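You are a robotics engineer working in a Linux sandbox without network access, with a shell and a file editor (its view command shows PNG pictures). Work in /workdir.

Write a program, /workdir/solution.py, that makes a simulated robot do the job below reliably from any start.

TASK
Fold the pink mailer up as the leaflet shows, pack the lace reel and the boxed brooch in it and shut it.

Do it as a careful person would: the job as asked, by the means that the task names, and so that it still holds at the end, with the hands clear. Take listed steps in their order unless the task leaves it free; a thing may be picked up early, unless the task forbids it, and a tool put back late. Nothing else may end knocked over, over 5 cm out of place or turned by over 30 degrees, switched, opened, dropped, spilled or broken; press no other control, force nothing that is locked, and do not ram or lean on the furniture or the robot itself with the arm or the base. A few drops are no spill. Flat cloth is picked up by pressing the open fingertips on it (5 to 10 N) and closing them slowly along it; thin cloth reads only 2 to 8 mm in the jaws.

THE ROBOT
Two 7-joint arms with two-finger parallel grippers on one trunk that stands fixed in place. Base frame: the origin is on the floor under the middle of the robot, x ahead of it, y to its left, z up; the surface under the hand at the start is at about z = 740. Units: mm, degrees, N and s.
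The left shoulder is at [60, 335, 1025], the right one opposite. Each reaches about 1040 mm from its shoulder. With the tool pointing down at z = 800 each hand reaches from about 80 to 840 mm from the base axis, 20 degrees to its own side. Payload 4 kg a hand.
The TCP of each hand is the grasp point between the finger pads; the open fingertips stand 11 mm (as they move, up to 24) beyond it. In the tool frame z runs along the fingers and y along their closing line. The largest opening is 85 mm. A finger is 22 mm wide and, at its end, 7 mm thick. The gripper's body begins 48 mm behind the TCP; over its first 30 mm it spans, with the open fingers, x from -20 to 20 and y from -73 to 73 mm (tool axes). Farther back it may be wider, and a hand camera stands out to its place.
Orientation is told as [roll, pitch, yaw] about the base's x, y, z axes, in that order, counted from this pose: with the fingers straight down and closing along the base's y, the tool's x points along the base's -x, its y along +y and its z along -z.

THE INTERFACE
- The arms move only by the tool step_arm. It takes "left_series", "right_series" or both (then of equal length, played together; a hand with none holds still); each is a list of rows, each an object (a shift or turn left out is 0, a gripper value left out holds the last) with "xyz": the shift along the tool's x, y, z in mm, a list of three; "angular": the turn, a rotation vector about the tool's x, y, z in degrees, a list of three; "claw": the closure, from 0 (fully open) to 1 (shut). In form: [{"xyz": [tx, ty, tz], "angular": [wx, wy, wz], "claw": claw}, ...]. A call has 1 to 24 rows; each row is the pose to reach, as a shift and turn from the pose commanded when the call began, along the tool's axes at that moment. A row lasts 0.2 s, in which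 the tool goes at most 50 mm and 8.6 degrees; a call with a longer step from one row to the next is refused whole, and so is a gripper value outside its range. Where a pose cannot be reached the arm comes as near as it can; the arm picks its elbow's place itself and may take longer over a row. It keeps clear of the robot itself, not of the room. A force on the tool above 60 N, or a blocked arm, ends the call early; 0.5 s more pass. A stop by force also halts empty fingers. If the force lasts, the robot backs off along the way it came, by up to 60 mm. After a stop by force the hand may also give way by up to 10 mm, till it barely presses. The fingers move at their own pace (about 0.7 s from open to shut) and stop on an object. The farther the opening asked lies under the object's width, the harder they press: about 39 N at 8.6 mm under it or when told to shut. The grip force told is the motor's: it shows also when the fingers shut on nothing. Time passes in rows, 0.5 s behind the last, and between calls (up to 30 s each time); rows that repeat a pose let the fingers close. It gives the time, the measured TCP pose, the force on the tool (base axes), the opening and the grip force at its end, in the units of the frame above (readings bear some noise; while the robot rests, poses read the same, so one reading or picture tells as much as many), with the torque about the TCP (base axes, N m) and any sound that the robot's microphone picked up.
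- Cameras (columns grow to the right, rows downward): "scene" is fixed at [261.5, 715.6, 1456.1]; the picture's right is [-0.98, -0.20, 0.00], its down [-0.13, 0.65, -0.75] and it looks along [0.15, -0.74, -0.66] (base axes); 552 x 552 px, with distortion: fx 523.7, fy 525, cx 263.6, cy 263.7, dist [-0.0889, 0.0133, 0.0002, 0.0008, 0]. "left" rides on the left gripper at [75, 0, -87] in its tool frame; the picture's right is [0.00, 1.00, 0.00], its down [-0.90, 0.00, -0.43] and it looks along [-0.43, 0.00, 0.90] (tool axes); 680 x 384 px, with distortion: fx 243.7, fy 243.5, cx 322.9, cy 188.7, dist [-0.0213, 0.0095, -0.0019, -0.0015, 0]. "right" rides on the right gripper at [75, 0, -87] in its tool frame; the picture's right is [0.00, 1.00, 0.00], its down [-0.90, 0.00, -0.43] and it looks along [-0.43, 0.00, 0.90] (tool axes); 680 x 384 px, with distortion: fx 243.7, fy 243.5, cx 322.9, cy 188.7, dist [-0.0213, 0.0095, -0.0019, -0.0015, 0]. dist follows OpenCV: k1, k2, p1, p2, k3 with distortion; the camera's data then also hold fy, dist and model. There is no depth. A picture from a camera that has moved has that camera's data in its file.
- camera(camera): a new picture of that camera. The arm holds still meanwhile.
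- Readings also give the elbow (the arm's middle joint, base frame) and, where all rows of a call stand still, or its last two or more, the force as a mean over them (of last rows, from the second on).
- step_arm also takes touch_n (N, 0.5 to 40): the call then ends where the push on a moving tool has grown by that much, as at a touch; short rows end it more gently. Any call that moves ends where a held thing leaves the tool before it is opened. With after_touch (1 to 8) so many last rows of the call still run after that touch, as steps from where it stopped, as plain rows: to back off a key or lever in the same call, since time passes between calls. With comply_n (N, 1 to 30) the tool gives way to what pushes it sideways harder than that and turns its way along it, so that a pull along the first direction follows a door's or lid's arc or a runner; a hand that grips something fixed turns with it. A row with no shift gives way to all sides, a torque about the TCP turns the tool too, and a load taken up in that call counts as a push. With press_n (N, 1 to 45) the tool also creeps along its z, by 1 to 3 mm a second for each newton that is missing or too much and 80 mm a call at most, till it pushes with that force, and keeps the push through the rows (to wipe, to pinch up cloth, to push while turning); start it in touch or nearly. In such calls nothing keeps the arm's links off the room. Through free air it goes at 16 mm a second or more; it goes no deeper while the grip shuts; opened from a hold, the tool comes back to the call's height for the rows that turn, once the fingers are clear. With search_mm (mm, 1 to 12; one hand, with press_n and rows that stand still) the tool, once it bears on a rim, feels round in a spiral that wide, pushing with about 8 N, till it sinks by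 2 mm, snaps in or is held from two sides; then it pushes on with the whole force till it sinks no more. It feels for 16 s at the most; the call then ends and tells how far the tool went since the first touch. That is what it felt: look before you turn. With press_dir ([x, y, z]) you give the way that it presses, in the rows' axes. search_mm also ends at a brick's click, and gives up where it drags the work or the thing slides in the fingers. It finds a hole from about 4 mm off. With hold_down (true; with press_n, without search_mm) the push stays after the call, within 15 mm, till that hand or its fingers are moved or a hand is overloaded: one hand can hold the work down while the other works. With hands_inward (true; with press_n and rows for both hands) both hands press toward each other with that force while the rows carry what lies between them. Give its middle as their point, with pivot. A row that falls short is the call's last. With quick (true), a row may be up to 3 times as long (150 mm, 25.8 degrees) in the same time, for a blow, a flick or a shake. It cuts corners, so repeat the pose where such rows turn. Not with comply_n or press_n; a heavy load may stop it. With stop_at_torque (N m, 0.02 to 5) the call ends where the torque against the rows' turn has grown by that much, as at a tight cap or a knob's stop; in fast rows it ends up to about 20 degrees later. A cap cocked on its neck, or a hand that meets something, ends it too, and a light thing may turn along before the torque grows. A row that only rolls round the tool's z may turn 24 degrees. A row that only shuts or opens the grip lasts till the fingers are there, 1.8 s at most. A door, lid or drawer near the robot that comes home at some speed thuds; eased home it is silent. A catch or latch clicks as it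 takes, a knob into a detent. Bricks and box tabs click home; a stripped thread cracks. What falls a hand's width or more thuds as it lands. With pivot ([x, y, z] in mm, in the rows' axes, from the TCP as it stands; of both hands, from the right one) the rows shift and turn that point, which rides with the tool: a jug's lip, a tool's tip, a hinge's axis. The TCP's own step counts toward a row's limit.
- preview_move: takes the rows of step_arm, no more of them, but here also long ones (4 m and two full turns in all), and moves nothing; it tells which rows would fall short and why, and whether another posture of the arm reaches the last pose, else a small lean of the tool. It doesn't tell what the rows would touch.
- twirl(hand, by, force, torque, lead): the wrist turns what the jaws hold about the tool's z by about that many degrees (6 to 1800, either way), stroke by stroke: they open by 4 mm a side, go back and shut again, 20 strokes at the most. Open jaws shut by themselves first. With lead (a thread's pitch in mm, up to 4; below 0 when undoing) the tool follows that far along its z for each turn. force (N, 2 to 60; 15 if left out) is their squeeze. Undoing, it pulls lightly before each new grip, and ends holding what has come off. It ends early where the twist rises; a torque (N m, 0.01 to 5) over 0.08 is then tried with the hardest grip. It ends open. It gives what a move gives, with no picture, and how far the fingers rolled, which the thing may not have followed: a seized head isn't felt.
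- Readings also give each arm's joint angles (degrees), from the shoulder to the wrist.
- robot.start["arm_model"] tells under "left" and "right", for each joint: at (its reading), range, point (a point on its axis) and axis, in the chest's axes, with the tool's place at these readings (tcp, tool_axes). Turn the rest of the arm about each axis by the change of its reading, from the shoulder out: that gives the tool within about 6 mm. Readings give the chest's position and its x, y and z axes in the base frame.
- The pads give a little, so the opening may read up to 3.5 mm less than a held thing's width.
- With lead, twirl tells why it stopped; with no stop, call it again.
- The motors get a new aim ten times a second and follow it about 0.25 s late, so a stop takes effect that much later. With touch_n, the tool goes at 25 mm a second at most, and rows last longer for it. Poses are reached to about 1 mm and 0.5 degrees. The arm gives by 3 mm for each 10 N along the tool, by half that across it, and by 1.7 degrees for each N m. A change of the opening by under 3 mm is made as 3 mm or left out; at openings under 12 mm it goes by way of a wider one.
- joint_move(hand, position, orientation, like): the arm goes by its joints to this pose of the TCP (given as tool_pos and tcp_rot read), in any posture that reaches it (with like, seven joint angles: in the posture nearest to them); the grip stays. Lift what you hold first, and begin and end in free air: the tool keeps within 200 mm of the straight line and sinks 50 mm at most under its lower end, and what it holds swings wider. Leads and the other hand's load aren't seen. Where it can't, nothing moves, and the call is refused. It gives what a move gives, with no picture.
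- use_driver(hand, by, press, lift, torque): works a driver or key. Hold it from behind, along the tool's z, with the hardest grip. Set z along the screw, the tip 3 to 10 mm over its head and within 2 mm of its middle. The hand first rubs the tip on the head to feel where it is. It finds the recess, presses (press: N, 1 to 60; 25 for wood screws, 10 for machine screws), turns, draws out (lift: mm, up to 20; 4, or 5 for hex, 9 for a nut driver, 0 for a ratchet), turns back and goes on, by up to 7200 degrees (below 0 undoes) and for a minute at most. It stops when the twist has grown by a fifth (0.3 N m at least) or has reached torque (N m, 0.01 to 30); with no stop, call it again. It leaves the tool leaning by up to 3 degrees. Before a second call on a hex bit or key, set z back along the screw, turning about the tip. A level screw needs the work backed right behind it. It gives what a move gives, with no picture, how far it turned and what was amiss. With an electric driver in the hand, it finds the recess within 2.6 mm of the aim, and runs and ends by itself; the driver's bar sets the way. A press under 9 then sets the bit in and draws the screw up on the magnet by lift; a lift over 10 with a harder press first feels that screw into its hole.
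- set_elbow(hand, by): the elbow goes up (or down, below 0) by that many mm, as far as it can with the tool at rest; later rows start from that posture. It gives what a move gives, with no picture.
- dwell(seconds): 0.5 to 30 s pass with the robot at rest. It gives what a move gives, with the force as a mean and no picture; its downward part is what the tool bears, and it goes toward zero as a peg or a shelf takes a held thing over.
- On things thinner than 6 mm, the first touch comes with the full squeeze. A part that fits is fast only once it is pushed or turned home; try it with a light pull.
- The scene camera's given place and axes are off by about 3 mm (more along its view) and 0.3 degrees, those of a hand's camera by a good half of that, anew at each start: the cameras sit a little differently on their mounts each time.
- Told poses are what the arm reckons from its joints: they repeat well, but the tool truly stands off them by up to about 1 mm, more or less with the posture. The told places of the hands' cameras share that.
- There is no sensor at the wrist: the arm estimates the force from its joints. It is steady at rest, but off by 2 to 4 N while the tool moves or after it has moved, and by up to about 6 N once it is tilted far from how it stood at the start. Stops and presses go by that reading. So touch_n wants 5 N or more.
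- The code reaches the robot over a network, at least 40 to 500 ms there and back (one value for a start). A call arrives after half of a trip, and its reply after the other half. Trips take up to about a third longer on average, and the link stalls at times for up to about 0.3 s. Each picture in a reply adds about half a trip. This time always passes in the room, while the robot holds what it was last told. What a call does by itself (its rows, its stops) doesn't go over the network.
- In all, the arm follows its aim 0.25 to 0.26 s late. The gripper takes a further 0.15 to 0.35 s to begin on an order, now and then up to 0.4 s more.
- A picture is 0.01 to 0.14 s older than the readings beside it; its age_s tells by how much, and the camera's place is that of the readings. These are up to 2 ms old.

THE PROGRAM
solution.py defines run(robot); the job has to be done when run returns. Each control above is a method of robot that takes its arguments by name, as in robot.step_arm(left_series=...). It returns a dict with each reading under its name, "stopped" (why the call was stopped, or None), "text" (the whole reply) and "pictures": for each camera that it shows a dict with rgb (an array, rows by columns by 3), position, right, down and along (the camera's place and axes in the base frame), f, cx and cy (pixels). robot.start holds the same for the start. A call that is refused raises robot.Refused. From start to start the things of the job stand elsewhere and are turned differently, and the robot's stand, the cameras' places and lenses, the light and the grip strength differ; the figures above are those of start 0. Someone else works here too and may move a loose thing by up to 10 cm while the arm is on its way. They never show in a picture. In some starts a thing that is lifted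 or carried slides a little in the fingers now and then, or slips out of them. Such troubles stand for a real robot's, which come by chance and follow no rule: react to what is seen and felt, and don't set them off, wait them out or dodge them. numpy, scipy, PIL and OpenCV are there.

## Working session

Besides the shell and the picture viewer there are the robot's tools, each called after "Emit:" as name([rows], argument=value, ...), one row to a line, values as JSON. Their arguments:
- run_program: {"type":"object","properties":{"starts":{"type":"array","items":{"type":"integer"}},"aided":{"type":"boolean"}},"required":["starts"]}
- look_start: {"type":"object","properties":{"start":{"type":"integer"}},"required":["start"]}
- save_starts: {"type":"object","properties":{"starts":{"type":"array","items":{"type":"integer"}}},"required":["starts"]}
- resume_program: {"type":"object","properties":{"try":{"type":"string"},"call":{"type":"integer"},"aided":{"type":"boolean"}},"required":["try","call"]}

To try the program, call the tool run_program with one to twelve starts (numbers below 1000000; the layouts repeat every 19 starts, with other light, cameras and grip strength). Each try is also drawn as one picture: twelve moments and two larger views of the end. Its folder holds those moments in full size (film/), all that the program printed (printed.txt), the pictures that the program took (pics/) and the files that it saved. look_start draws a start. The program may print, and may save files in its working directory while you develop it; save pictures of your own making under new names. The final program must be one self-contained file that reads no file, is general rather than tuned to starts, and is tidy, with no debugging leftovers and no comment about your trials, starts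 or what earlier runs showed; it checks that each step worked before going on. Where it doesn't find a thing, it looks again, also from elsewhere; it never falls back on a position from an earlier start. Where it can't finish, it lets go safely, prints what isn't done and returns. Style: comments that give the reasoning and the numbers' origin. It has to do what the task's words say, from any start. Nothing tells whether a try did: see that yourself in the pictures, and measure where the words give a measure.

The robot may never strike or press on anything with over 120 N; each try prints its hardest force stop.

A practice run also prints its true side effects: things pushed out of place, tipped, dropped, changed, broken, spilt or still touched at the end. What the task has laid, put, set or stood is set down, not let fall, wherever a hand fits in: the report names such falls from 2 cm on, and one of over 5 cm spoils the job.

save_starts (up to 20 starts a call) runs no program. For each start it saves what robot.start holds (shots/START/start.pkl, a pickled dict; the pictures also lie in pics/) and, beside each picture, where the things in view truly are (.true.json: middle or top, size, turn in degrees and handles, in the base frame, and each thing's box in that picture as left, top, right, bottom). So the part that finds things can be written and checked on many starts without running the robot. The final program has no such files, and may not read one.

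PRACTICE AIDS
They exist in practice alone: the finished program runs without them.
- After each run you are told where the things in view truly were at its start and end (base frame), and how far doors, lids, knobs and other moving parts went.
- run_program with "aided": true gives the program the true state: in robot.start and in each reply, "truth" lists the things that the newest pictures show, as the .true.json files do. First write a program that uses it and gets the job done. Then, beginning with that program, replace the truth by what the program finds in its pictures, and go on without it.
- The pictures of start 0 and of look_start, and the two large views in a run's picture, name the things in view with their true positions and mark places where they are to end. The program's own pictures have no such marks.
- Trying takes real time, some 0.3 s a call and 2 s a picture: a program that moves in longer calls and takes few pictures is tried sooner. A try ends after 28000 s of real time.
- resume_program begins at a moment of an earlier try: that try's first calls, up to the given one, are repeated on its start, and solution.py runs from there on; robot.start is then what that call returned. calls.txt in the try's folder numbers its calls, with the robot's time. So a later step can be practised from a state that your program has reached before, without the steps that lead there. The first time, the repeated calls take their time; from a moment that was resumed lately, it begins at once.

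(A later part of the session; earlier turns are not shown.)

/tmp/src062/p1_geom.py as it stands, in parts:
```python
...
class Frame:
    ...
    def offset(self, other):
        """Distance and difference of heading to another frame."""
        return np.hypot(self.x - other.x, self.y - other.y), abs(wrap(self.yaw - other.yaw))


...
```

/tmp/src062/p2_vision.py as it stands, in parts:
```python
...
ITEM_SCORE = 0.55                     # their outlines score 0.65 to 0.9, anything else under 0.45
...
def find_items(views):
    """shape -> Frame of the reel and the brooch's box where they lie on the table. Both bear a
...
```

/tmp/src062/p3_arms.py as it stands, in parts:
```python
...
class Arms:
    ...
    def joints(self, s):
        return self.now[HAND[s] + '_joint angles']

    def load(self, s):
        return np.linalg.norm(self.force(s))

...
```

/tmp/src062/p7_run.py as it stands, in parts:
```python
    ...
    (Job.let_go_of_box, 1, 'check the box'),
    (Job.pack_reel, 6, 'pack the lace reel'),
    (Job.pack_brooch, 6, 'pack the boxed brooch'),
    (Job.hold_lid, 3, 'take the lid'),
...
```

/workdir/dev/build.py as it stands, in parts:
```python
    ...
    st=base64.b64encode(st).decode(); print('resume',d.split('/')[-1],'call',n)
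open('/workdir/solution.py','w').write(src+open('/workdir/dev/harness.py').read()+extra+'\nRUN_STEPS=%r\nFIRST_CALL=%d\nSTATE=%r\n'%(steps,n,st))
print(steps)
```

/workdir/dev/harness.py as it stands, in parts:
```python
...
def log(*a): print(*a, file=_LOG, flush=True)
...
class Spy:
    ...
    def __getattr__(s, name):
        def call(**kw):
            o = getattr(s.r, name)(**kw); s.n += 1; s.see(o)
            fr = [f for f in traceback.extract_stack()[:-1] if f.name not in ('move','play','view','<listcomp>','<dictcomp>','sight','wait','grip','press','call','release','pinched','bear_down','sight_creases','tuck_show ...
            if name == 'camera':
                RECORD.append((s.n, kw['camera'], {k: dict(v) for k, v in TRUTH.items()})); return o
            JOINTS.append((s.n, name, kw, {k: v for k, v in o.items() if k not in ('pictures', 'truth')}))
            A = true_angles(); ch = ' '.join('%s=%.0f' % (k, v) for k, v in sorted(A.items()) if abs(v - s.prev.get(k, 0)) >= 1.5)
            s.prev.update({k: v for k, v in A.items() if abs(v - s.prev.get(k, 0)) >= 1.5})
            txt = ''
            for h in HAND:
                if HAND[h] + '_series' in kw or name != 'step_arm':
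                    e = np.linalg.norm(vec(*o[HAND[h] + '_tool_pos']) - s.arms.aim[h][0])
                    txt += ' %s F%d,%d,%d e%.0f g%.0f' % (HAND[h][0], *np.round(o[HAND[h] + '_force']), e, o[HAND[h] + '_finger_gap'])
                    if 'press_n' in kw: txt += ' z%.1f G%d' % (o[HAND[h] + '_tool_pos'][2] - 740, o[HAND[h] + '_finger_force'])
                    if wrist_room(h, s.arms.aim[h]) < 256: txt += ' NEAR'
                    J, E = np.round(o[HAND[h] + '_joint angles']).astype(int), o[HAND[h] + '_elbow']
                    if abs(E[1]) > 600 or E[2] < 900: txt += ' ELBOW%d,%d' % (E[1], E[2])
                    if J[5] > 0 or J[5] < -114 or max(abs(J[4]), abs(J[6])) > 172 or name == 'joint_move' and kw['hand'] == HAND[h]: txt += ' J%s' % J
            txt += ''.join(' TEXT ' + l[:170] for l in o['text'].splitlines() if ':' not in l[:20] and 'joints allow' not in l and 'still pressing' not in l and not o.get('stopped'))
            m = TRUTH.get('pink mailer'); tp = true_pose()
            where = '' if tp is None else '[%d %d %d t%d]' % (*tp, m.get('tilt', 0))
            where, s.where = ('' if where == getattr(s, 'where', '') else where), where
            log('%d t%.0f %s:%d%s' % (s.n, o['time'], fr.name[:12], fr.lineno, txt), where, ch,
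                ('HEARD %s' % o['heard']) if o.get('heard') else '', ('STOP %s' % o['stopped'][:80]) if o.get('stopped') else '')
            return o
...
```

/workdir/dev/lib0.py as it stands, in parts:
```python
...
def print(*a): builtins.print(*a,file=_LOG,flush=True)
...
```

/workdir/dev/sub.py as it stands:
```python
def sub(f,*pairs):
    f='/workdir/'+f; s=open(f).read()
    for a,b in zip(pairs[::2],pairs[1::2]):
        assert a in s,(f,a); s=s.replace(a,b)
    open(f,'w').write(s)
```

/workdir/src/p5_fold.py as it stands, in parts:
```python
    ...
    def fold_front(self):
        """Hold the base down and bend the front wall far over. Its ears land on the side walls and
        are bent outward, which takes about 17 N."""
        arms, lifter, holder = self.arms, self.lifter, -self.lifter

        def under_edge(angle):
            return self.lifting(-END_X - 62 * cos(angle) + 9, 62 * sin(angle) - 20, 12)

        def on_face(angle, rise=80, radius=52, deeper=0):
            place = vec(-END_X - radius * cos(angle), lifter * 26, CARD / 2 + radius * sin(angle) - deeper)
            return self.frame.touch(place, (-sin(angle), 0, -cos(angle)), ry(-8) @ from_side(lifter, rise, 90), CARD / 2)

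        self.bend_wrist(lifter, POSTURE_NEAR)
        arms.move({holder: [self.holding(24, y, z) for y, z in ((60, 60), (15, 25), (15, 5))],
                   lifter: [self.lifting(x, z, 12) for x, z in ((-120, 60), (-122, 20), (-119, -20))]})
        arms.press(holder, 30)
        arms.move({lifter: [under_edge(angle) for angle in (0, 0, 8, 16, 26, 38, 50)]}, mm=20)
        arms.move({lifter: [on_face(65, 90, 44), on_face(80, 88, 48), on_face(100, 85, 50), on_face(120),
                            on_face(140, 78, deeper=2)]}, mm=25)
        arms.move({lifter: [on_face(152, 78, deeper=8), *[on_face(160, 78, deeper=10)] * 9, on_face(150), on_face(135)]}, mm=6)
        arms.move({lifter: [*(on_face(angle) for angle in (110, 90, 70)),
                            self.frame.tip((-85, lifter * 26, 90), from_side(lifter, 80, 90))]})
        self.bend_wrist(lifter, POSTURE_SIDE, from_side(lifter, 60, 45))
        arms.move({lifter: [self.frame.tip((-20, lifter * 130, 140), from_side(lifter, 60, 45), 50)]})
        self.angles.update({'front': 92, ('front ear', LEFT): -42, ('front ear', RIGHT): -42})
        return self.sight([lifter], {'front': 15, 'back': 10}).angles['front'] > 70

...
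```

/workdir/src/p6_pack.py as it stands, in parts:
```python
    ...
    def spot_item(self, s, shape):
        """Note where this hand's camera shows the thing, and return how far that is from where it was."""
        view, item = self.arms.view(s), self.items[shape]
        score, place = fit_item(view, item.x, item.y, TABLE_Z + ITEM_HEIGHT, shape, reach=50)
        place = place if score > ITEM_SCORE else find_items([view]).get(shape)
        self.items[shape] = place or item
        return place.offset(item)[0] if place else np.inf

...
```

```bash
cd /workdir; dev/L 064 | sed -n '29,100p' | cut -c1-230; python - <<'E'
import pickle
J=pickle.load(open('/workdir/runs/064_start35/joints.pkl','rb'))
for n,name,kw,o in J:
    if n in (64,65,66): print(n,[round(85*(1-r.get('claw',-1))) for r in kw['left_series']],o['stopped'],o['left_finger_gap'],o['left_finger_force'])
E
```

```text
43 t123 move_in:912 r F0,0,21 e0 g3 z25.8 G16    
   sight [ 1.5 -1.  -0.1] +- [0.5 0.5 0.2] n114 fw 87(86) l 3(1)
45 t128 swing_flap:942 l F-1,2,0 e1 g0 [425 34 2 t0] lbe=164 rbe=2  
46 t129 swing_flap:945 l F-1,2,0 e1 g0 r F0,0,19 e6 g3    
47 t132 swing_flap:946 l F0,2,0 e1 g0 [425 35 1 t0] lbe=90  
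48 t136 swing_flap:942 l F0,2,-1 e1 g0 [427 35 1 t0] fw=80 lbe=99 lfe=159 rbe=0  
49 t137 swing_flap:945 l F0,2,0 e1 g0 r F1,0,19 e6 g3    
50 t141 swing_flap:946 l F0,2,-1 e1 g0 [427 36 1 t0] lbe=90 lfe=88  
51 t142 fold_ears:964 l F0,2,1 e1 g0    
   sight [ 1.6 -1.5 -0.3] +- [0.4 0.5 0.1] n148 fw 79(80) lbe 82(90) lfe 84(88)
53 t148 fold_ears:972 l F2,0,-2 e1 g0 [428 36 0 t0]   
54 t150 raise_side:995 l F-2,1,0 e1 g0 r F4,2,0 e4 g3 [429 34 0 t7] bw=85 fw=86 riw=2 rwt=2  
55 t151 raise_side:996 l F0,2,0 e1 g0    
56 t153 raise_side:997 r F4,1,5 e1 g3 [427 36 0 t1] bw=89 liw=5 low=10 lwt=5 riw=0 rwt=-0  
57 t154 raise_side:998 r F2,-3,19 e1 g3 z25.1 G17 [427 36 0 t0]   
58 t158 raise_side:999 l F-1,1,4 e2 g0 [426 36 1 t0] lfe=90 liw=10 low=90 lwt=90  
59 t161 raise_side:1002 l F-1,1,1 e1 g0  liw=2 lwt=44  
   creases low 46(90) lwt 45(44) liw 0(2)
61 t163 roll_side:1023 l F0,0,1 e2 g0    
62 t166 roll_side:1025 l F0,1,0 e2 g50  low=45  
63 t168 roll_side:1026 l F0,8,3 e0 g50  liw=4 low=90 lwt=62  
64 t172 roll_side:1027 l F1,4,3 e2 g33 [426 36 2 t0] liw=50 lwt=99  STOP stopped in row 8 (left hand): the held thing left the tool; the commanded pose i
65 t173 roll_side:1027 l F-2,7,5 e2 g33    
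66 t176 roll_side:1028 l F0,2,6 e2 g18 [427 36 1 t0] liw=90 lwt=79  
67 t178 roll_side:1030 l F1,0,0 e1 g30  lfe=88 liw=48 low=51 lwt=56  
!! first_roll did not work
68 t182 roll_side:1023 l F1,2,1 e1 g0    
69 t185 roll_side:1025 l F-1,1,1 e1 g50    
70 t187 roll_side:1026 l F0,4,0 e1 g50  lfe=90 low=90  
71 t191 roll_side:1027 l F1,5,3 e6 g40 [426 36 2 t0] liw=63 lwt=75  STOP stopped in row 7 (left hand): the held thing left the tool; the commanded pose i
72 t193 roll_side:1027 l F-3,8,7 e4 g27  liw=74 lwt=83 rbe=2  
73 t196 roll_side:1028 l F-2,7,8 e3 g11  liw=110 lwt=69  
74 t198 roll_side:1030 l F0,-1,1 e1 g30  liw=99 lwt=80 HEARD click 
75 t199 roll_side:1032 l F0,1,2 e1 g0    
76 t202 roll_side:1033 l F-2,0,14 e7 g0 z88.5 G17  liw=85 lwt=95  
77 t203 roll_side:1036 l F0,0,3 e5 g0    
78 t207 change_hands:1047 l F-1,2,0 e1 g35 [427 36 1 t0] fw=89  
79 t209 change_hands:1048 l F-2,5,0 e1 g3 [428 37 1 t0]   
80 t211 change_hands:1053 l F-4,5,12 e1 g3 z56.6 G17 [427 37 1 t0] fw=90  
81 t212 change_hands:1054 r F7,2,6 e3 g31    
82 t214 change_hands:1055 r F4,1,0 e7 g0 [428 36 1 t0]   
   sight [ 0.1  1.3 -0. ] +- [0.8 0.5 0.3] n110 rfe -35(-38)
84 t218 take_posture:606 l F-3,3,11 e4 g3 r F3,2,-1 e8 g0 J[  8  42  36 127 105 -76 -12]    
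85 t223 swing_flap:942 r F2,2,0 e2 g0  rbe=164  
86 t224 swing_flap:945 l F-2,4,10 e3 g3 r F2,2,0 e2 g0    
87 t227 swing_flap:946 r F3,1,1 e2 g0 [428 35 1 t0] rbe=92  
88 t231 swing_flap:942 r F4,1,0 e1 g0 [429 36 1 t0] rbe=100 rfe=162  
89 t233 swing_flap:945 l F-1,3,11 e3 g3 r F4,2,0 e1 g0    
90 t235 swing_flap:946 r F4,2,0 e1 g0  rbe=92 rfe=89  
91 t237 fold_ears:964 r F3,2,0 e1 g0    
   sight [ 1.6 -0.5 -0.4] +- [0.7 0.7 0.3] n111 fw 87(90) rbe 83(92) rfe 84(89)
93 t240 fold_ears:972 r F3,2,0 e1 g0 [429 35 1 t0]   
94 t243 raise_side:995 l F-1,0,1 e3 g3 r F4,2,1 e1 g0 [428 40 1 t8]   
95 t245 raise_side:996 r F3,2,0 e2 g0    
96 t247 raise_side:997 l F-2,3,2 e1 g3 [429 36 1 t0] riw=5 row=10 rwt=6  
97 t248 raise_side:998 l F-3,6,12 e1 g3 z55.7 G17    
98 t252 raise_side:999 r F2,1,3 e1 g0  riw=10 row=90 rwt=87  
99 t255 raise_side:1002 r F4,2,0 e1 g0 [429 35 1 t0] riw=2 rwt=43  
   creases row 47(90) rwt 44(43) riw -0(2)
101 t257 roll_side:1023 r F4,2,0 e1 g0    
102 t261 roll_side:1025 r F3,1,2 e1 g50  row=45  
103 t264 roll_side:1026 r F2,0,1 e1 g50  riw=4 row=90 rwt=60  
104 t267 roll_side:1027 r F2,0,2 e3 g33  riw=49 rwt=99  
105 t270 roll_side:1028 r F0,1,5 e3 g10 [429 34 1 t0] rbe=90 riw=109 rwt=71  
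106 t272 roll_side:1030 r F1,0,0 e1 g30 [429 34 0 t0] riw=102 rwt=78  
107 t273 roll_side:1032 r F1,2,0 e2 g0    
108 t276 roll_side:1033 r F0,3,14 e7 g0 z89.3 G16  riw=85 rwt=95 HEARD click 
109 t278 roll_side:1036 r F2,0,-1 e6 g0 [429 33 0 t0]   
110 t279 let_go_of_bo:1061 l F0,1,0 e2 g35    
111 t283 let_go_of_bo:1062 l F1,1,0 e1 g0 r F4,1,1 e1 g0    
   sight [ 1.7 -0.1 -0.1] +- [0.4 0.3 0.3] n177 l 3(0) low 90(90) row 89(90)
114 t287 pick_up:1128 l F-1,3,0 e1 g85    
64 [50, 50, 50, 45, 45, 40, 40, 34] stopped in row 8 (left hand): the held thing left the tool; the commanded pose is now the measured one 32.9 2.8
65 [34] None 33.1 3.9
66 [22, 22, 0, 0, 0, 0, 0] None 17.6 16.2
```

```bash
cd /workdir; python - <<'E'
exec(open('dev/sub.py').read())
sub('src/p5_fold.py','deeper=10)] * 9,','deeper=10)] * 15,')
sub('src/p6_pack.py','''        place = place if score > ITEM_SCORE else find_items([view]).get(shape)
''','''        # Between the fingers, in their shade, the outline is fainter; so less will do where it's expected.
        if score < (0.3 if place.offset(item)[0] < 5 else ITEM_SCORE):
            place = find_items([view]).get(shape)
''')
sub('src/p7_run.py','Job.pack_reel, 6','Job.pack_reel, 10','Job.pack_brooch, 6','Job.pack_brooch, 10')
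sub('dev/harness.py',"if J[5] > 0 or J[5] < -114","if (J[5] > 0 and fr.name not in ('crease_back','fold_front')) or J[5] < -114")
E
python dev/build.py ..
```

```text
['survey', 'place_blank', 'crease_back', 'fold_front', 'hold_back_wall', 'move_in', 'first_ears', 'first_raise', 'first_roll', 'change_hands', 'second_ears', 'second_raise', 'second_roll', 'let_go_of_box', 'pack_reel', 'pack_brooch', 'hold_lid', 'hold_wing', 'fold_wing', 'tuck_in', 'shut_lid', 'clear_hands']
```

Emit:
run_program(starts=[17,20,24,31], aided=true)

```text
start 17: the program ran to its end; ended at 373 s after 172 calls; force stops 0; side effects: none; picture: runs/065_start17/film.png
truly, at the start (base frame, mm): pink mailer middle [367.0, -170.0, 741.0], turned -107.0 degrees; lace reel middle [389.0, 207.0, 749.0], turned 157.0 degrees; pink mailer inside top [370.0, -172.0, 743.0], turned -107.0 degrees; boxed brooch middle [427.0, -451.0, 749.0], turned 83.0 degrees; pink mailer left wall top middle [410.0, -27.0, 741.0], turned to -0.0 degrees (shut 90.0, open 0.0); pink mailer left outer wall middle [400.0, -60.0, 741.0], turned to -0.0 degrees (shut 90.0, open 0.0); pink mailer left inner wall middle [420.0, 6.0, 741.0], turned to -0.0 degrees (shut 90.0, open 0.0); pink mailer left front ear middle [318.0, -49.0, 741.0], turned to -0.0 degrees (shut 90.0, open 0.0); pink mailer right lid wing middle [496.0, -309.0, 741.0], turned to 0.0 degrees (shut 90.0, open 0.0); pink mailer left back ear middle [474.0, -96.0, 741.0], turned to 0.0 degrees (shut 90.0, open 0.0); pink mailer right back ear middle [415.0, -292.0, 741.0], turned to 0.0 degrees (shut 90.0, open 0.0); pink mailer front wall middle [288.0, -146.0, 741.0], turned to 0.0 degrees (shut 90.0, open 0.0);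 pink mailer tuck flap middle [598.0, -241.0, 741.0], turned to -0.0 degrees (shut 90.0, open 0.0); pink mailer lid middle [524.0, -218.0, 741.0], turned to -0.0 degrees (shut 90.0, open 0.0); pink mailer back wall middle [446.0, -194.0, 741.0], turned to -0.0 degrees (shut 90.0, open 0.0); pink mailer left lid wing middle [551.0, -127.0, 741.0], turned to 0.0 degrees (shut 90.0, open 0.0)
truly, at the end (base frame, mm): pink mailer left wall top middle [435.0, -18.0, 804.0], turned to 94.8 degrees (shut 90.0, open 0.0); pink mailer right wall top middle [431.0, -178.0, 804.0], turned to 94.4 degrees (shut 90.0, open 0.0); pink mailer left outer wall middle [435.0, -15.0, 773.0], turned to 89.6 degrees (shut 90.0, open 0.0); pink mailer right outer wall middle [431.0, -182.0, 773.0], turned to 89.6 degrees (shut 90.0, open 0.0); pink mailer left lid wing middle [436.0, -32.0, 780.0], turned to 103.3 degrees (shut 90.0, open 0.0); pink mailer right lid wing middle [433.0, -169.0, 779.0], turned to 93.9 degrees (shut 90.0, open 0.0); pink mailer right inner wall middle [431.0, -175.0, 773.0], turned to 85.0 degrees (shut 90.0, open 0.0); pink mailer lid middle [433.0, -98.0, 802.0], turned to 91.5 degrees (shut 90.0, open 0.0); pink mailer front wall middle [381.0, -97.0, 773.0], turned to 89.2 degrees (shut 90.0, open 0.0); pink mailer tuck flap middle [384.0, -97.0, 772.0], turned to 88.1 degrees (shut 90.0, open 0.0); pink mailer back wall middle [484.0, -99.0, 773.0], turned to 91.2 degrees (shut 90.0, open 0.0); mailer leaflet middle [762.0, -151.0, 873.0], turned -84.0 degrees
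truly, parts that move: pink mailer left wall top turns from 90 (shut) to 0 (open) degrees: -0 at the start, -0 to 99.2 on the way, 94.8 at the end; pink mailer left outer wall turns from 90 (shut) to 0 (open) degrees: -0 at the start, -0 to 90.3 on the way, 89.6 at the end; pink mailer left inner wall turns from 90 (shut) to 0 (open) degrees: -0 at the start, -0 to 109.7 on the way, 84.6 at the end; pink mailer left front ear turns from 90 (shut) to 0 (open) degrees: -0 at the start, -39.6 to 160.6 on the way, 89.4 at the end; pink mailer right lid wing turns from 90 (shut) to 0 (open) degrees: 0 at the start, 0 to 165.4 on the way, 93.9 at the end; pink mailer left back ear turns from 90 (shut) to 0 (open) degrees: 0 at the start, -0.6 to 164 on the way, 89.5 at the end; pink mailer right back ear turns from 90 (shut) to 0 (open) degrees: 0 at the start, 0 to 164.9 on the way, 89.5 at the end; pink mailer front wall turns from 90 (shut) to 0 (open) degrees: 0 at the start, -0.1 to 143.5 on the way, 89.2 at the end

start 20: the program ran to its end; ended at 431 s after 175 calls; force stops 0; side effects: none; picture: runs/065_start20/film.png
truly, at the start (base frame, mm): pink mailer middle [472.0, 30.0, 741.0], turned -93.0 degrees; lace reel middle [445.0, 295.0, 749.0], turned -7.0 degrees; pink mailer inside top [476.0, 30.0, 743.0], turned -93.0 degrees; boxed brooch middle [456.0, -354.0, 749.0], turned 83.0 degrees; pink mailer right inner wall middle [462.0, -153.0, 741.0], turned to -0.0 degrees (shut 90.0, open 0.0); pink mailer right wall top middle [464.0, -119.0, 741.0], turned to -0.0 degrees (shut 90.0, open 0.0); pink mailer right outer wall middle [466.0, -85.0, 741.0], turned to -0.0 degrees (shut 90.0, open 0.0); pink mailer right back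 ear middle [548.0, -76.0, 741.0], turned to 0.0 degrees (shut 90.0, open 0.0); pink mailer right front ear middle [385.0, -68.0, 741.0], turned to -0.0 degrees (shut 90.0, open 0.0); pink mailer right lid wing middle [631.0, -73.0, 741.0], turned to 0.0 degrees (shut 90.0, open 0.0); pink mailer left front ear middle [396.0, 137.0, 741.0], turned to -0.0 degrees (shut 90.0, open 0.0); pink mailer left outer wall middle [478.0, 145.0, 741.0], turned to -0.0 degrees (shut 90.0, open 0.0); pink mailer left wall top middle [480.0, 180.0, 741.0], turned to -0.0 degrees (shut 90.0, open 0.0); pink mailer left inner wall middle [481.0, 214.0, 741.0], turned to -0.0 degrees (shut 90.0, open 0.0); pink mailer front wall middle [389.0, 35.0, 741.0], turned to 0.0 degrees (shut 90.0, open 0.0); pink mailer left back ear middle [559.0, 128.0, 741.0], turned to 0.0 degrees (shut 90.0, open 0.0)
truly, at the end (base frame, mm): pink mailer left wall top middle [431.0, 69.0, 804.0], turned to 94.6 degrees (shut 90.0, open 0.0); pink mailer right wall top middle [425.0, -91.0, 804.0], turned to 94.2 degrees (shut 90.0, open 0.0); pink mailer left outer wall middle [431.0, 73.0, 773.0], turned to 89.6 degrees (shut 90.0, open 0.0); pink mailer right outer wall middle [425.0, -94.0, 773.0], turned to 89.6 degrees (shut 90.0, open 0.0); pink mailer right inner wall middle [425.0, -87.0, 773.0], turned to 85.1 degrees (shut 90.0, open 0.0); pink mailer left lid wing middle [432.0, 56.0, 780.0], turned to 103.3 degrees (shut 90.0, open 0.0); pink mailer right lid wing middle [427.0, -80.0, 779.0], turned to 97.6 degrees (shut 90.0, open 0.0); pink mailer lid middle [428.0, -11.0, 802.0], turned to 91.5 degrees (shut 90.0, open 0.0); pink mailer front wall middle [376.0, -9.0, 773.0], turned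 to 89.2 degrees (shut 90.0, open 0.0); pink mailer tuck flap middle [379.0, -9.0, 772.0], turned to 88.1 degrees (shut 90.0, open 0.0); pink mailer back wall middle [479.0, -13.0, 773.0], turned to 91.2 degrees (shut 90.0, open 0.0)
truly, parts that move: pink mailer right inner wall turns from 90 (shut) to 0 (open) degrees: -0 at the start, -0 to 109.2 on the way, 85.1 at the end; pink mailer right wall top turns from 90 (shut) to 0 (open) degrees: -0 at the start, -0 to 99.3 on the way, 94.2 at the end; pink mailer right outer wall turns from 90 (shut) to 0 (open) degrees: -0 at the start, -0 to 90.4 on the way, 89.6 at the end; pink mailer right back ear turns from 90 (shut) to 0 (open) degrees: 0 at the start, 0 to 162.1 on the way, 89.5 at the end; pink mailer right front ear turns from 90 (shut) to 0 (open) degrees: -0 at the start, -39.6 to 159.8 on the way, 89.4 at the end; pink mailer right lid wing turns from 90 (shut) to 0 (open) degrees: 0 at the start, -0.3 to 172 on the way, 97.6 at the end; pink mailer left front ear turns from 90 (shut) to 0 (open) degrees: -0 at the start, -39.6 to 170.1 on the way, 89.4 at the end; pink mailer left outer wall turns from 90 (shut) to 0 (open) degrees: -0 at the start, -0 to 90.2 on the way, 89.6 at the end

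start 24: the program ran to its end; ended at 364 s after 179 calls; force stops 0; side effects: none; picture: runs/065_start24/film.png
truly, at the start (base frame, mm): pink mailer middle [477.0, -24.0, 741.0], turned -52.0 degrees; lace reel middle [390.0, 309.0, 749.0], turned 139.0 degrees; pink mailer inside top [480.0, -21.0, 743.0], turned -52.0 degrees; boxed brooch middle [442.0, -300.0, 749.0], turned -93.0 degrees; pink mailer right front ear middle [476.0, -155.0, 741.0], turned to -0.0 degrees (shut 90.0, open 0.0); pink mailer front wall middle [412.0, -75.0, 741.0], turned to 0.0 degrees (shut 90.0, open 0.0); pink mailer left back ear middle [477.0, 107.0, 741.0], turned to 0.0 degrees (shut 90.0, open 0.0); pink mailer left inner wall middle [363.0, 121.0, 741.0], turned to -0.0 degrees (shut 90.0, open 0.0); pink mailer left wall top middle [384.0, 94.0, 741.0], turned to -0.0 degrees (shut 90.0, open 0.0); pink mailer right outer wall middle [548.0, -114.0, 741.0], turned to -0.0 degrees (shut 90.0, open 0.0); pink mailer left outer wall middle [406.0, 67.0, 741.0], turned to -0.0 degrees (shut 90.0, open 0.0); pink mailer right wall top middle [569.0, -141.0, 741.0], turned to -0.0 degrees (shut 90.0, open 0.0); pink mailer left lid wing middle [547.0, 153.0, 741.0], turned to 0.0 degrees (shut 90.0, open 0.0); pink mailer right inner wall middle [590.0, -168.0, 741.0], turned to -0.0 degrees (shut 90.0, open 0.0); pink mailer left front ear middle [349.0, 7.0, 741.0], turned to -0.0 degrees (shut 90.0, open 0.0); pink mailer back wall middle [542.0, 28.0, 741.0], turned to -0.0 degrees (shut 90.0, open 0.0)
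truly, at the end (base frame, mm): pink mailer right wall top middle [426.0, -78.0, 804.0], turned to 94.7 degrees (shut 90.0, open 0.0); pink mailer left wall top middle [428.0, 82.0, 804.0], turned to 94.6 degrees (shut 90.0, open 0.0); pink mailer right outer wall middle [426.0, -82.0, 773.0], turned to 89.6 degrees (shut 90.0, open 0.0); pink mailer left outer wall middle [428.0, 85.0, 773.0], turned to 89.6 degrees (shut 90.0, open 0.0); pink mailer right lid wing middle [428.0, -68.0, 779.0], turned to 95.8 degrees (shut 90.0, open 0.0); pink mailer right inner wall middle [426.0, -75.0, 773.0], turned to 84.6 degrees (shut 90.0, open 0.0); pink mailer left lid wing middle [429.0, 68.0, 780.0], turned to 103.3 degrees (shut 90.0, open 0.0); pink mailer lid middle [427.0, 2.0, 802.0], turned to 91.5 degrees (shut 90.0, open 0.0); pink mailer front wall middle [375.0, 2.0, 773.0], turned to 89.2 degrees (shut 90.0, open 0.0); pink mailer tuck flap middle [378.0, 2.0, 772.0], turned to 88.1 degrees (shut 90.0, open 0.0); pink mailer back wall middle [478.0, 1.0, 773.0], turned to 91.2 degrees (shut 90.0, open 0.0)
truly, parts that move: pink mailer right front ear turns from 90 (shut) to 0 (open) degrees: -0 at the start, -40 to 162.1 on the way, 89.4 at the end; pink mailer front wall turns from 90 (shut) to 0 (open) degrees: 0 at the start, 0 to 143 on the way, 89.2 at the end; pink mailer left back ear turns from 90 (shut) to 0 (open) degrees: 0 at the start, 0 to 166.3 on the way, 89.5 at the end; pink mailer left inner wall turns from 90 (shut) to 0 (open) degrees: -0 at the start, -0 to 99.7 on the way, 84.7 at the end; pink mailer left wall top turns from 90 (shut) to 0 (open) degrees: -0 at the start, -0 to 99.2 on the way, 94.6 at the end; pink mailer right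 outer wall turns from 90 (shut) to 0 (open) degrees: -0 at the start, -0.2 to 90.3 on the way, 89.6 at the end; pink mailer left outer wall turns from 90 (shut) to 0 (open) degrees: -0 at the start, -0 to 90.4 on the way, 89.6 at the end; pink mailer right wall top turns from 90 (shut) to 0 (open) degrees: -0 at the start, -0.1 to 99.1 on the way, 94.7 at the end

start 31: the program ran to its end; ended at 360 s after 185 calls; force stops 0; side effects: none; picture: runs/065_start31/film.png
truly, at the start (base frame, mm): pink mailer middle [390.0, -80.0, 741.0], turned -104.0 degrees; lace reel middle [410.0, 203.0, 749.0], turned -142.0 degrees; pink mailer inside top [394.0, -81.0, 743.0], turned -104.0 degrees; boxed brooch middle [384.0, -476.0, 749.0], turned -106.0 degrees; pink mailer left back ear middle [494.0, 0.0, 741.0], turned to 0.0 degrees (shut 90.0, open 0.0); pink mailer left lid wing middle [572.0, -27.0, 741.0], turned to 0.0 degrees (shut 90.0, open 0.0); pink mailer left wall top middle [426.0, 66.0, 741.0], turned to -0.0 degrees (shut 90.0, open 0.0); pink mailer left outer wall middle [418.0, 32.0, 741.0], turned to -0.0 degrees (shut 90.0, open 0.0); pink mailer left inner wall middle [434.0, 99.0, 741.0], turned to -0.0 degrees (shut 90.0, open 0.0); pink mailer back wall middle [470.0, -100.0, 741.0], turned to -0.0 degrees (shut 90.0, open 0.0); pink mailer lid middle [549.0, -120.0, 741.0], turned to -0.0 degrees (shut 90.0, open 0.0); pink mailer tuck flap middle [625.0, -139.0, 741.0], turned to -0.0 degrees (shut 90.0, open 0.0); pink mailer left front ear middle [336.0, 40.0, 741.0], turned to -0.0 degrees (shut 90.0, open 0.0); pink mailer right lid wing middle [526.0, -212.0, 741.0], turned to 0.0 degrees (shut 90.0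, open 0.0); mailer leaflet middle [843.0, -84.0, 873.0], turned -85.0 degrees; pink mailer right inner wall middle [345.0, -258.0, 741.0], turned to -0.0 degrees (shut 90.0, open 0.0)
truly, at the end (base frame, mm): pink mailer right wall top middle [424.0, -188.0, 804.0], turned to 94.4 degrees (shut 90.0, open 0.0); pink mailer left wall top middle [428.0, -27.0, 804.0], turned to 94.2 degrees (shut 90.0, open 0.0); pink mailer right outer wall middle [424.0, -191.0, 773.0], turned to 89.6 degrees (shut 90.0, open 0.0); pink mailer left outer wall middle [429.0, -24.0, 773.0], turned to 89.6 degrees (shut 90.0, open 0.0); pink mailer right lid wing middle [426.0, -178.0, 779.0], turned to 94.5 degrees (shut 90.0, open 0.0); pink mailer right inner wall middle [424.0, -184.0, 773.0], turned to 85.0 degrees (shut 90.0, open 0.0); pink mailer left lid wing middle [430.0, -41.0, 780.0], turned to 103.3 degrees (shut 90.0, open 0.0); pink mailer lid middle [427.0, -108.0, 802.0], turned to 91.5 degrees (shut 90.0, open 0.0); pink mailer front wall middle [374.0, -106.0, 773.0], turned to 89.2 degrees (shut 90.0, open 0.0); pink mailer tuck flap middle [377.0, -106.0, 772.0], turned to 88.1 degrees (shut 90.0, open 0.0); pink mailer back wall middle [477.0, -109.0, 773.0], turned to 91.2 degrees (shut 90.0, open 0.0)
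truly, parts that move: pink mailer left back ear turns from 90 (shut) to 0 (open) degrees: 0 at the start, -0.1 to 160.5 on the way, 89.5 at the end; pink mailer left lid wing turns from 90 (shut) to 0 (open) degrees: 0 at the start, 0 to 172 on the way, 103.3 at the end; pink mailer left wall top turns from 90 (shut) to 0 (open) degrees: -0 at the start, -0 to 99.2 on the way, 94.2 at the end; pink mailer left outer wall turns from 90 (shut) to 0 (open) degrees: -0 at the start, -0 to 90.4 on the way, 89.6 at the end; pink mailer left inner wall turns from 90 (shut) to 0 (open) degrees: -0 at the start, -0 to 108.9 on the way, 85.2 at the end; pink mailer back wall turns from 90 (shut) to 0 (open) degrees: -0 at the start, -0 to 91.2 on the way, 91.2 at the end; pink mailer lid turns from 90 (shut) to 0 (open) degrees: -0 at the start, -0 to 91.5 on the way, 91.5 at the end; pink mailer tuck flap turns from 90 (shut) to 0 (open) degrees: -0 at the start, -0 to 113 on the way, 88.1 at the end
```

```bash
cd /workdir; dev/S 065 | cut -c1-210; cat > dev/F <<'E'
#!/usr/bin/env python3
import pickle,glob,sys,re
for d in sorted(glob.glob('/workdir/runs/%s*'%sys.argv[1])):
    R=pickle.load(open(d+'/record.pkl','rb')); L=open(d+'/log.txt').read()
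    n=int(re.search(r'== fold_front done; call (\d+)',L).group(1)); m=int(re.search(r'== first_raise done; call (\d+)',L).group(1))
    print(d[-11:],'fw',[r[2]['pink mailer front wall']['now'] for r in R if r[0]!='sight' and n<=r[0]<=m],'fits',' '.join(re.findall(r'fit \w+ (0\.\d+)',L)))
E
chmod +x dev/F; dev/F 065
```

```text
# 065_start17
  sights 1,0,0/386 1,-0,0/146 0,1,1/126 -0,-0,1/183 0,-2,-0/121 1,-0,0/133 1,-0,0/187 1,-0,-0/191 0,-0,-0/177
  16 t57 take_posture:606 l F-1,0,-1 e1 g0 J[ 16  19 -43  93  14  73 122] r F3,2,0 e1 g0
  33 t105 take_posture:606 l F0,-1,0 e1 g0 J[ 31   4   7 115 144 -54 -47] r F2,-3,30 e8 g0
  grip z28.2 G21
  78 t193 take_posture:606 l F-2,1,-3 e5 g0 J[ 19  40  31 129  95 -70 -17] r F1,-1,13 e5 g3
  157 t345 swing:1265 l F2,0,0 e3 g6 r F-1,0,1 e1 g0 [438 -114 -1 t0] l=61
      lace reel true [21.6 24.4 12. ] 140.0 0 
      boxed brooch true [ -8.4 -36.2  12. ] 89.0 0 
  ALL DONE bw=91 fw=89 l=92 lbe=90 lfe=89 liw=85 llw=103 low=90 lwt=95 rbe=90 rfe=89 riw=85 rlw=94 row=90 rwt=94 tf=88
# 065_start20
  sights 1,2,-0/369 1,2,0/156 0,3,0/131 1,2,-0/173 -0,-0,0/112 1,2,-0/113 0,1,0/177 1,1,-0/187 -1,1,-0/172
  19 t65 take_posture:606 l F0,2,-1 e0 g0 J[  1  15 -40  97  10  71 139] r F-1,1,0 e1 g0
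  36 t115 take_posture:606 l F-2,-2,-1 e1 g0 J[ 30   6  25 113 143 -64 -31] r F-3,-3,30 e9 g0
  grip z24.3 G24
  138 t349 take_posture:606 l F0,-2,-2 e1 g0 J[  8  42  35 126 105 -76 -12] r F-1,0,0 e1 g0
  160 t399 swing:1265 l F1,-4,7 e1 g6 r F-4,2,0 e2 g0 [433 -33 -1 t0] l=63 tf=113
      lace reel true [21.1 26.8 12. ] -10.0 0 
      boxed brooch true [ -7.9 -32.3  12. ] 87.0 0 
  ALL DONE bw=91 fw=89 l=92 lbe=90 lfe=89 liw=85 llw=103 low=90 lwt=95 rbe=90 rfe=89 riw=85 rlw=98 row=90 rwt=94 tf=88
# 065_start24
  sights 1,2,-0/371 2,0,0/183 1,-1,-0/131 1,1,0/180 -0,3,0/121 1,1,-0/151 1,1,-1/184 1,1,-0/179 -0,1,-0/184
  16 t54 take_posture:606 l F-2,-1,0 e0 g0 r F1,-1,0 e0 g0 J[ -3  10 -39 102   7  70 140]
  33 t98 take_posture:606 l F-3,2,30 e8 g0 r F0,0,1 e0 g0 J[ 13   2  11 117 145 -63 -32]
  grip z28.0 G16
  !! first_roll did not work
  84 t193 take_posture:606 l F-1,-1,11 e4 g3 r F-2,-1,0 e11 g0 J[  3  43  37 125 109 -79 -10]
  142 t296 take_posture:606 l F-1,-2,0 e1 g0 J[  4  43  37 127 108 -78 -10] r F-2,0,0 e1 g0
  164 t338 swing:1265 l F2,-3,8 e1 g6 r F-2,-1,1 e1 g0 [430 -3 0 t0] bw=91 l=62 tf=110
      lace reel true [19. 27. 12.] 94.0 0 
      boxed brooch true [ -9. -33.  12.] -91.0 0 
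  ALL DONE bw=91 fw=89 l=92 lbe=90 lfe=89 liw=85 llw=103 low=90 lwt=95 rbe=90 rfe=89 riw=85 rlw=96 row=90 rwt=95 tf=88
# 065_start31
  sights -0,-0,-1/357 1,1,0/197 -0,2,-0/137 -1,-0,-0/189 -3,-1,-0/108 -0,1,0/124 -0,0,-0/196 -0,1,-0/197 -1,1,0/194
  16 t56 take_posture:606 l F0,1,-3 e1 g0 J[ 15  24 -41  86  16  76 126] r F-1,1,-2 e0 g0
  33 t98 take_posture:606 l F-3,-2,0 e1 g0 J[ 33  11  14 108 142 -58 -42] r F-3,-2,30 e7 g0
  grip z25.9 G17
  77 t178 take_posture:606 l F-4,-3,0 e8 g0 J[ 20  41  31 127  96 -71 -17] r F0,0,10 e3 g3
  !! second_roll did not work
  !! pack_reel did not work
  !! pack_reel did not work
  148 t294 take_posture:606 l F-4,-3,1 e0 g0 J[ 20  41  31 129  94 -70 -17] r F-3,3,-2 e2 g0
  170 t335 swing:1265 l F-1,-8,9 e1 g6 r F-2,0,-1 e1 g0 [431 -120 -2 t0] bw=91 l=62 tf=111
      lace reel true [19.  27.7 12. ] 170.0 0 
      boxed brooch true [-10.9 -32.4  12. ] -92.0 0 
  ALL DONE bw=91 fw=89 l=92 lbe=90 lfe=89 liw=85 llw=103 low=90 lwt=94 rbe=90 rfe=89 riw=85 rlw=94 row=90 rwt=94 tf=88
065_start17 fw [89.2, 88.9, 79.9, 89.2] fits 0.84 0.78 0.48 0.87 0.84 0.67 0.55 0.90
065_start20 fw [89.2, 88.9, 79.9, 89.2] fits 0.85 0.80 0.71 0.90 0.83 0.66 0.50 0.91
065_start24 fw [89.2, 88.8, 80.7, 88.1] fits 0.87 0.69 0.50 0.91 0.83 0.65 0.42 0.92
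065_start31 fw [89.0, 88.5, 79.9, 88.9] fits 0.86 0.74 0.87 0.87 0.64 0.44 0.91 0.84 0.65 0.45 0.92
```

```bash
cd /workdir; grep -h "roll_side\|!!" runs/065_start24/log.txt runs/065_start31/log.txt | grep -v ":102[35] \|:103[26] " | cut -c1-150; sed -n '/== let_go/,/== pack_reel/p' runs/065_start31/log.txt | cut -c1-150
```

```text
64 t153 roll_side:1026 l F-1,0,1 e2 g51  fw=88 liw=4 low=90 lwt=60  
65 t157 roll_side:1027 l F2,0,-1 e1 g31  liw=52 lwt=99  STOP stopped in row 8 (left hand): the held thing left the tool; the commanded pose i
66 t158 roll_side:1027 l F2,-1,0 e1 g35  liw=48  
67 t160 roll_side:1028 l F1,-2,2 e3 g15 [426 -2 1 t0] lbe=89 liw=100 lwt=73  
68 t161 roll_side:1030 l F2,0,-3 e0 g30 [427 -2 1 t0] lwt=80  
!! first_roll did not work
71 t170 roll_side:1026 l F-2,0,2 e1 g51    
72 t173 roll_side:1027 l F0,2,0 e1 g34  liw=94 lwt=86  
73 t175 roll_side:1028 l F2,2,-2 e2 g10 [426 -2 1 t0]   
74 t177 roll_side:1030 l F1,-1,-2 e1 g30    
76 t180 roll_side:1033 l F0,-4,13 e7 g0 z89.3 G17  liw=85 lwt=95  
103 t231 roll_side:1026 r F0,-3,0 e1 g50  rfe=90 riw=4 row=90 rwt=59  
104 t237 roll_side:1027 r F0,1,0 e1 g35 [427 -2 1 t0] riw=47 rwt=99  STOP stopped in row 8 (right hand): the held thing left the tool; the commanded p
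105 t238 roll_side:1027 r F-1,0,2 e1 g35    
106 t240 roll_side:1028 r F0,-3,6 e4 g9 [427 -4 1 t0] riw=110 rwt=70  
107 t242 roll_side:1030 r F-1,-1,0 e2 g30  riw=100 rwt=80  
109 t245 roll_side:1033 r F-2,2,15 e7 g0 z89.1 G15  riw=85 rwt=95 HEARD click 
64 t154 roll_side:1026 r F-2,0,-2 e1 g50  riw=4 row=90 rwt=59  
65 t158 roll_side:1027 r F0,-3,3 e1 g35  riw=48 rwt=99  
66 t160 roll_side:1028 r F0,-3,8 e3 g9 [429 -122 -2 t0] riw=110 rwt=70  
67 t162 roll_side:1030 r F1,1,-1 e1 g30  riw=101 rwt=78  
69 t165 roll_side:1033 r F-2,2,14 e6 g0 z89.6 G15  riw=85 rwt=95 HEARD click 
96 t213 roll_side:1026 l F-4,-2,1 e1 g50  liw=4 low=90 lwt=60  
97 t216 roll_side:1027 l F0,-2,2 e1 g33  liw=51 lwt=99  
98 t218 roll_side:1028 l F0,-3,5 e4 g16  lfe=89 liw=96 lwt=76  
99 t220 roll_side:1030 l F0,1,-1 e1 g30  liw=98  
!! second_roll did not work
102 t228 roll_side:1026 l F-3,-3,0 e1 g51  low=88  
103 t231 roll_side:1027 l F-1,0,0 e0 g34  liw=74 lwt=77  
104 t233 roll_side:1028 l F-2,-2,2 e1 g9  liw=109 low=90 lwt=71  
105 t235 roll_side:1030 l F-2,-1,1 e1 g30  liw=103 lwt=76  
107 t238 roll_side:1033 l F-5,2,13 e4 g0 z91.2 G12  liw=85 lwt=94 HEARD click 
!! pack_reel did not work
!! pack_reel did not work
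== let_go_of_box done; call 112; frame [ 429.8 -121.5   -1.3] err [-0.2  0.5 -0.3]
113 t248 pick_up:1130 l F-1,-3,0 e1 g85    
   fit round 0.86 [410. 205.   0.] [410.0, 203.0, 749.0]
115 t249 pick_up:1130 l F-2,-2,0 e1 g85    
   fit round 0.74 [376. 221.   0.] [367.0, 225.0, 749.0]
117 t251 pick_up:1142 l F-1,0,-2 e0 g85    
!! pack_reel did not work
118 t252 pick_up:1130 l F1,-1,-1 e0 g85    
   fit round 0.87 [344. 237.   0.] [345.0, 236.0, 749.0]
120 t253 pick_up:1142 l F1,-1,-1 e0 g85    
!! pack_reel did not work
121 t254 pick_up:1130 l F-3,-1,-2 e0 g85    
   fit round 0.87 [344. 236.   0.] [345.0, 236.0, 749.0]
123 t255 pick_up:1130 l F-1,0,-1 e1 g85    
   fit round 0.64 [345. 236.   0.] [345.0, 236.0, 749.0]
125 t257 pick_up:1130 l F-2,-1,1 e1 g85    
   fit round 0.44 [345. 237.   0.] [345.0, 236.0, 749.0]
127 t260 pick_up:1138 l F-1,-1,1 e1 g54    
128 t263 pack:1163 l F-2,-1,0 e1 g54    
129 t264 pack:1166 l F0,0,-1 e1 g54    
130 t266 pack:1172 l F0,0,-1 e0 g62    
131 t268 pack:1173 l F-2,1,-2 e1 g85    
   fit round 0.91 [450.8 -94.5   0. ] [450.0, -96.0, 752.0]
133 t271 pack:1176 l F-4,-6,1 e0 g0    
== pack_reel done; call 133; frame [ 429.8 -121.5   -1.3] err [-0.2  0.5 -0.3]
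```

```bash
cd /workdir; cat dev/geo.py | cut -c1-220 | head -70; python - <<'E'
import json,glob
for f in glob.glob('/workdir/shots/2/pics/*scene.true.json'):
    for t in json.load(open(f))['things']:
        if 'now' not in t: print(t['name'],t.get('centre'),t.get('yaw'),t.get('size'))
E
```

```text
import numpy as np, cv2
from scipy.spatial.transform import Rotation as Rot
from scipy.spatial import cKDTree
def V(*a): return np.array(a,float)
def boxpts(x,y,z,s=3.):
    g=[np.linspace(a,b,max(2,int(abs(b-a)/s)+1)) for a,b in (x,y,z)]
    P=np.stack(np.meshgrid(*g,indexing='ij'),-1)
    m=np.ones(P.shape[:3],bool); m[1:-1,1:-1,1:-1]=False
    return P[m]
def bar(a,b,r,hx):
    a,b=V(*a),V(*b); L=np.linalg.norm(b-a); u=(b-a)/L; n=V(-u[1],u[0])
    P=boxpts((-hx,hx),(-r*.7,L+r*.7),(-r,r)); yz=a+P[:,1:2]*u+P[:,2:3]*n
    return np.c_[P[:,0],yz]
def cyl(r,z0,z1):
    a,z=np.meshgrid(np.linspace(0,6.283,50),np.arange(z0,z1,5.)); return np.c_[r*np.cos(a.ravel()),r*np.sin(a.ravel()),z.ravel()]
def tipz(gap): return -32.7+np.sqrt(57.15**2-(gap/2-5.2+9.5)**2*0-(gap/2+0.0-5.0)**2*1.0) if False else 24-57.15*(np.cos(np.arcsin(4.5/57.15))-np.cos(np.arcsin((gap/2+4.5)/57.15)))*13/24.5
def grip(gap):
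    g=gap/2; t=tipz(gap); P={'pad':[],'link':[]}
    for s in (1,-1):
        m=V(1,s,1); k=g/42.5
        P['pad']+=[boxpts((-11,11),(g,g+7),(t-37,t),2)*m, boxpts((-11,11),(g+7,g+13),(t-39,t-6),2)*m]
        P['link']+=[bar((g+12,t-45),(g+24+3*k,t-47),6,14)*m, bar((g+24+3*k,t-47),(57+9*k**.5,-64-25*k),6,17)*m, bar((g+10,t-45),(13,-82),6,19)*m]
    P={k:np.vstack(v) for k,v in P.items()}
    P['palm']=np.vstack([boxpts((-20,20),(-22,22),(-70,-48)),boxpts((-20,20),(-42,42),(-100,-70))])
    P['body']=np.vstack([cyl(38,-215,-93),cyl(46,-355,-215)])
    P['block']=boxpts((-55,-30),(-18,18),(-125,-80))
    P['cam']=np.vstack([boxpts((66,101),(-15,15),(-117,-81)),boxpts((38,70),(-5,5),(-125,-102)),boxpts((38,82),(-45,45),(-180,-140),5)])
    return P
def mir(p): return [(x,-y) for x,y in p]
ear=[(54.5,79.8),(112,79.8),(111,103.5),(96.5,128),(58.5,128),(54.5,124)]
wing=[(116.5,72),(121,90),(131,105),(143,117),(157,127),(187,127),(206,72)]
PAN={'base':(None,None,None,[(-51.6,-83.2),(51.6,-83.2),(51.6,83.2),(-51.6,83.2)]),
 'fw':('base',(-51.6,0),(0,1),[(-113.5,-79.8),(-51.6,-79.8),(-51.6,79.8),(-113.5,79.8)]),
 'bw':('base',(51.6,0),(0,-1),[(114.8,-79.8),(51.6,-79.8),(51.6,79.8),(114.8,79.8)]),
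 'l':('bw',(114.8,0),(0,-1),[(114.8,-72),(214.2,-72),(214.2,72),(114.8,72)]),
 'tf':('l',(214.2,0),(0,-1),[(214.2,-69),(255,-69),(266,-64),(270.4,-53),(270.4,53),(266,64),(255,69),(214.2,69)])}
for n,s in (('l',1),('r',-1)):
    f=(lambda p:p) if s>0 else mir
    PAN[n+'be']=('bw',(0,s*79.8),(s,0),f(ear)); PAN[n+'fe']=('fw',(0,s*79.8),(s,0),f([(-x,y) for x,y in ear]))
    PAN[n+'lw']=('l',(0,s*72),(s,0),f(wing))
    PAN[n+'ow']=('base',(0,s*83.2),(s,0),f([(-53,83.2),(53,83.2),(53,146.3),(-53,146.3)]))
    PAN[n+'wt']=(n+'ow',(0,s*146.3),(s,0),f([(-49,146.3),(49,146.3),(49,153),(-49,153)]))
    PAN[n+'iw']=(n+'wt',(0,s*153),(s,0),f([(-48.5,153),(48.5,153),(46,214.5),(-46,214.5)]))
def xf(n,A):
    par,p,ax,_=PAN[n]
    if par is None: return np.eye(3),V(0,0,1.4)
    R,t=xf(par,A); Q=Rot.from_rotvec(V(*ax,0)*np.radians(A.get(n,0))).as_matrix(); p=V(*p,0)
    return R@Q, t+R@(p-Q@p)
def polydist(q,poly):
    poly=np.array(poly,float); a=poly; b=np.roll(poly,-1,0); d=b-a
    t=np.clip(((q[:,None]-a)*d).sum(-1)/(d*d).sum(-1),0,1); e=q[:,None]-a-t[...,None]*d
    cr=d[:,0]*(q[:,None,1]-a[:,1])-d[:,1]*(q[:,None,0]-a[:,0]); ins=(cr>=0).all(1)|(cr<=0).all(1)
    return np.where(ins,0,np.linalg.norm(e,axis=-1).min(1))
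def world(p,R,gap): return {k:v@R.T+p for k,v in grip(gap).items()}
def clear(p,R,gap,A,lim=8,skip=()):
    out=[]
    for k,W in world(p,R,gap).items():
        if W[:,2].min()<lim: out.append('%s-table %.0f'%(k,W[:,2].min()))
        for n in PAN:
            if n in skip: continue
            Q,t=xf(n,A); q=(W-t)@Q; q=q[abs(q[:,2])<lim+2]
            if len(q):
                d=np.hypot(polydist(q[:,:2],PAN[n][3]),q[:,2]).min()-1.4
                if d<lim: out.append('%s-%s %.0f'%(k,n,d))
    return ', '.join(out)
def hands(a,b):
    A=np.vstack(list(world(*a).values())); B=np.vstack(list(world(*b).values()))
    return cKDTree(A).query(B)[0].min()
def draw(H,A,fn=None,sc=1.1):
    ims=[]
pink mailer [392.0, 73.0, 741.0] -138.0 [166.0, 103.0, 3.0]
lace reel [313.0, 259.0, 749.0] 170.0 [54.0, 54.0, 18.0]
pink mailer inside None -138.0 [122.0, 76.0]
boxed brooch [352.0, -366.0, 749.0] -66.0 [54.0, 54.0, 18.0]
mailer leaflet [737.0, -5.0, 873.0] -94.0 [420.0, 193.0, 265.0]
```

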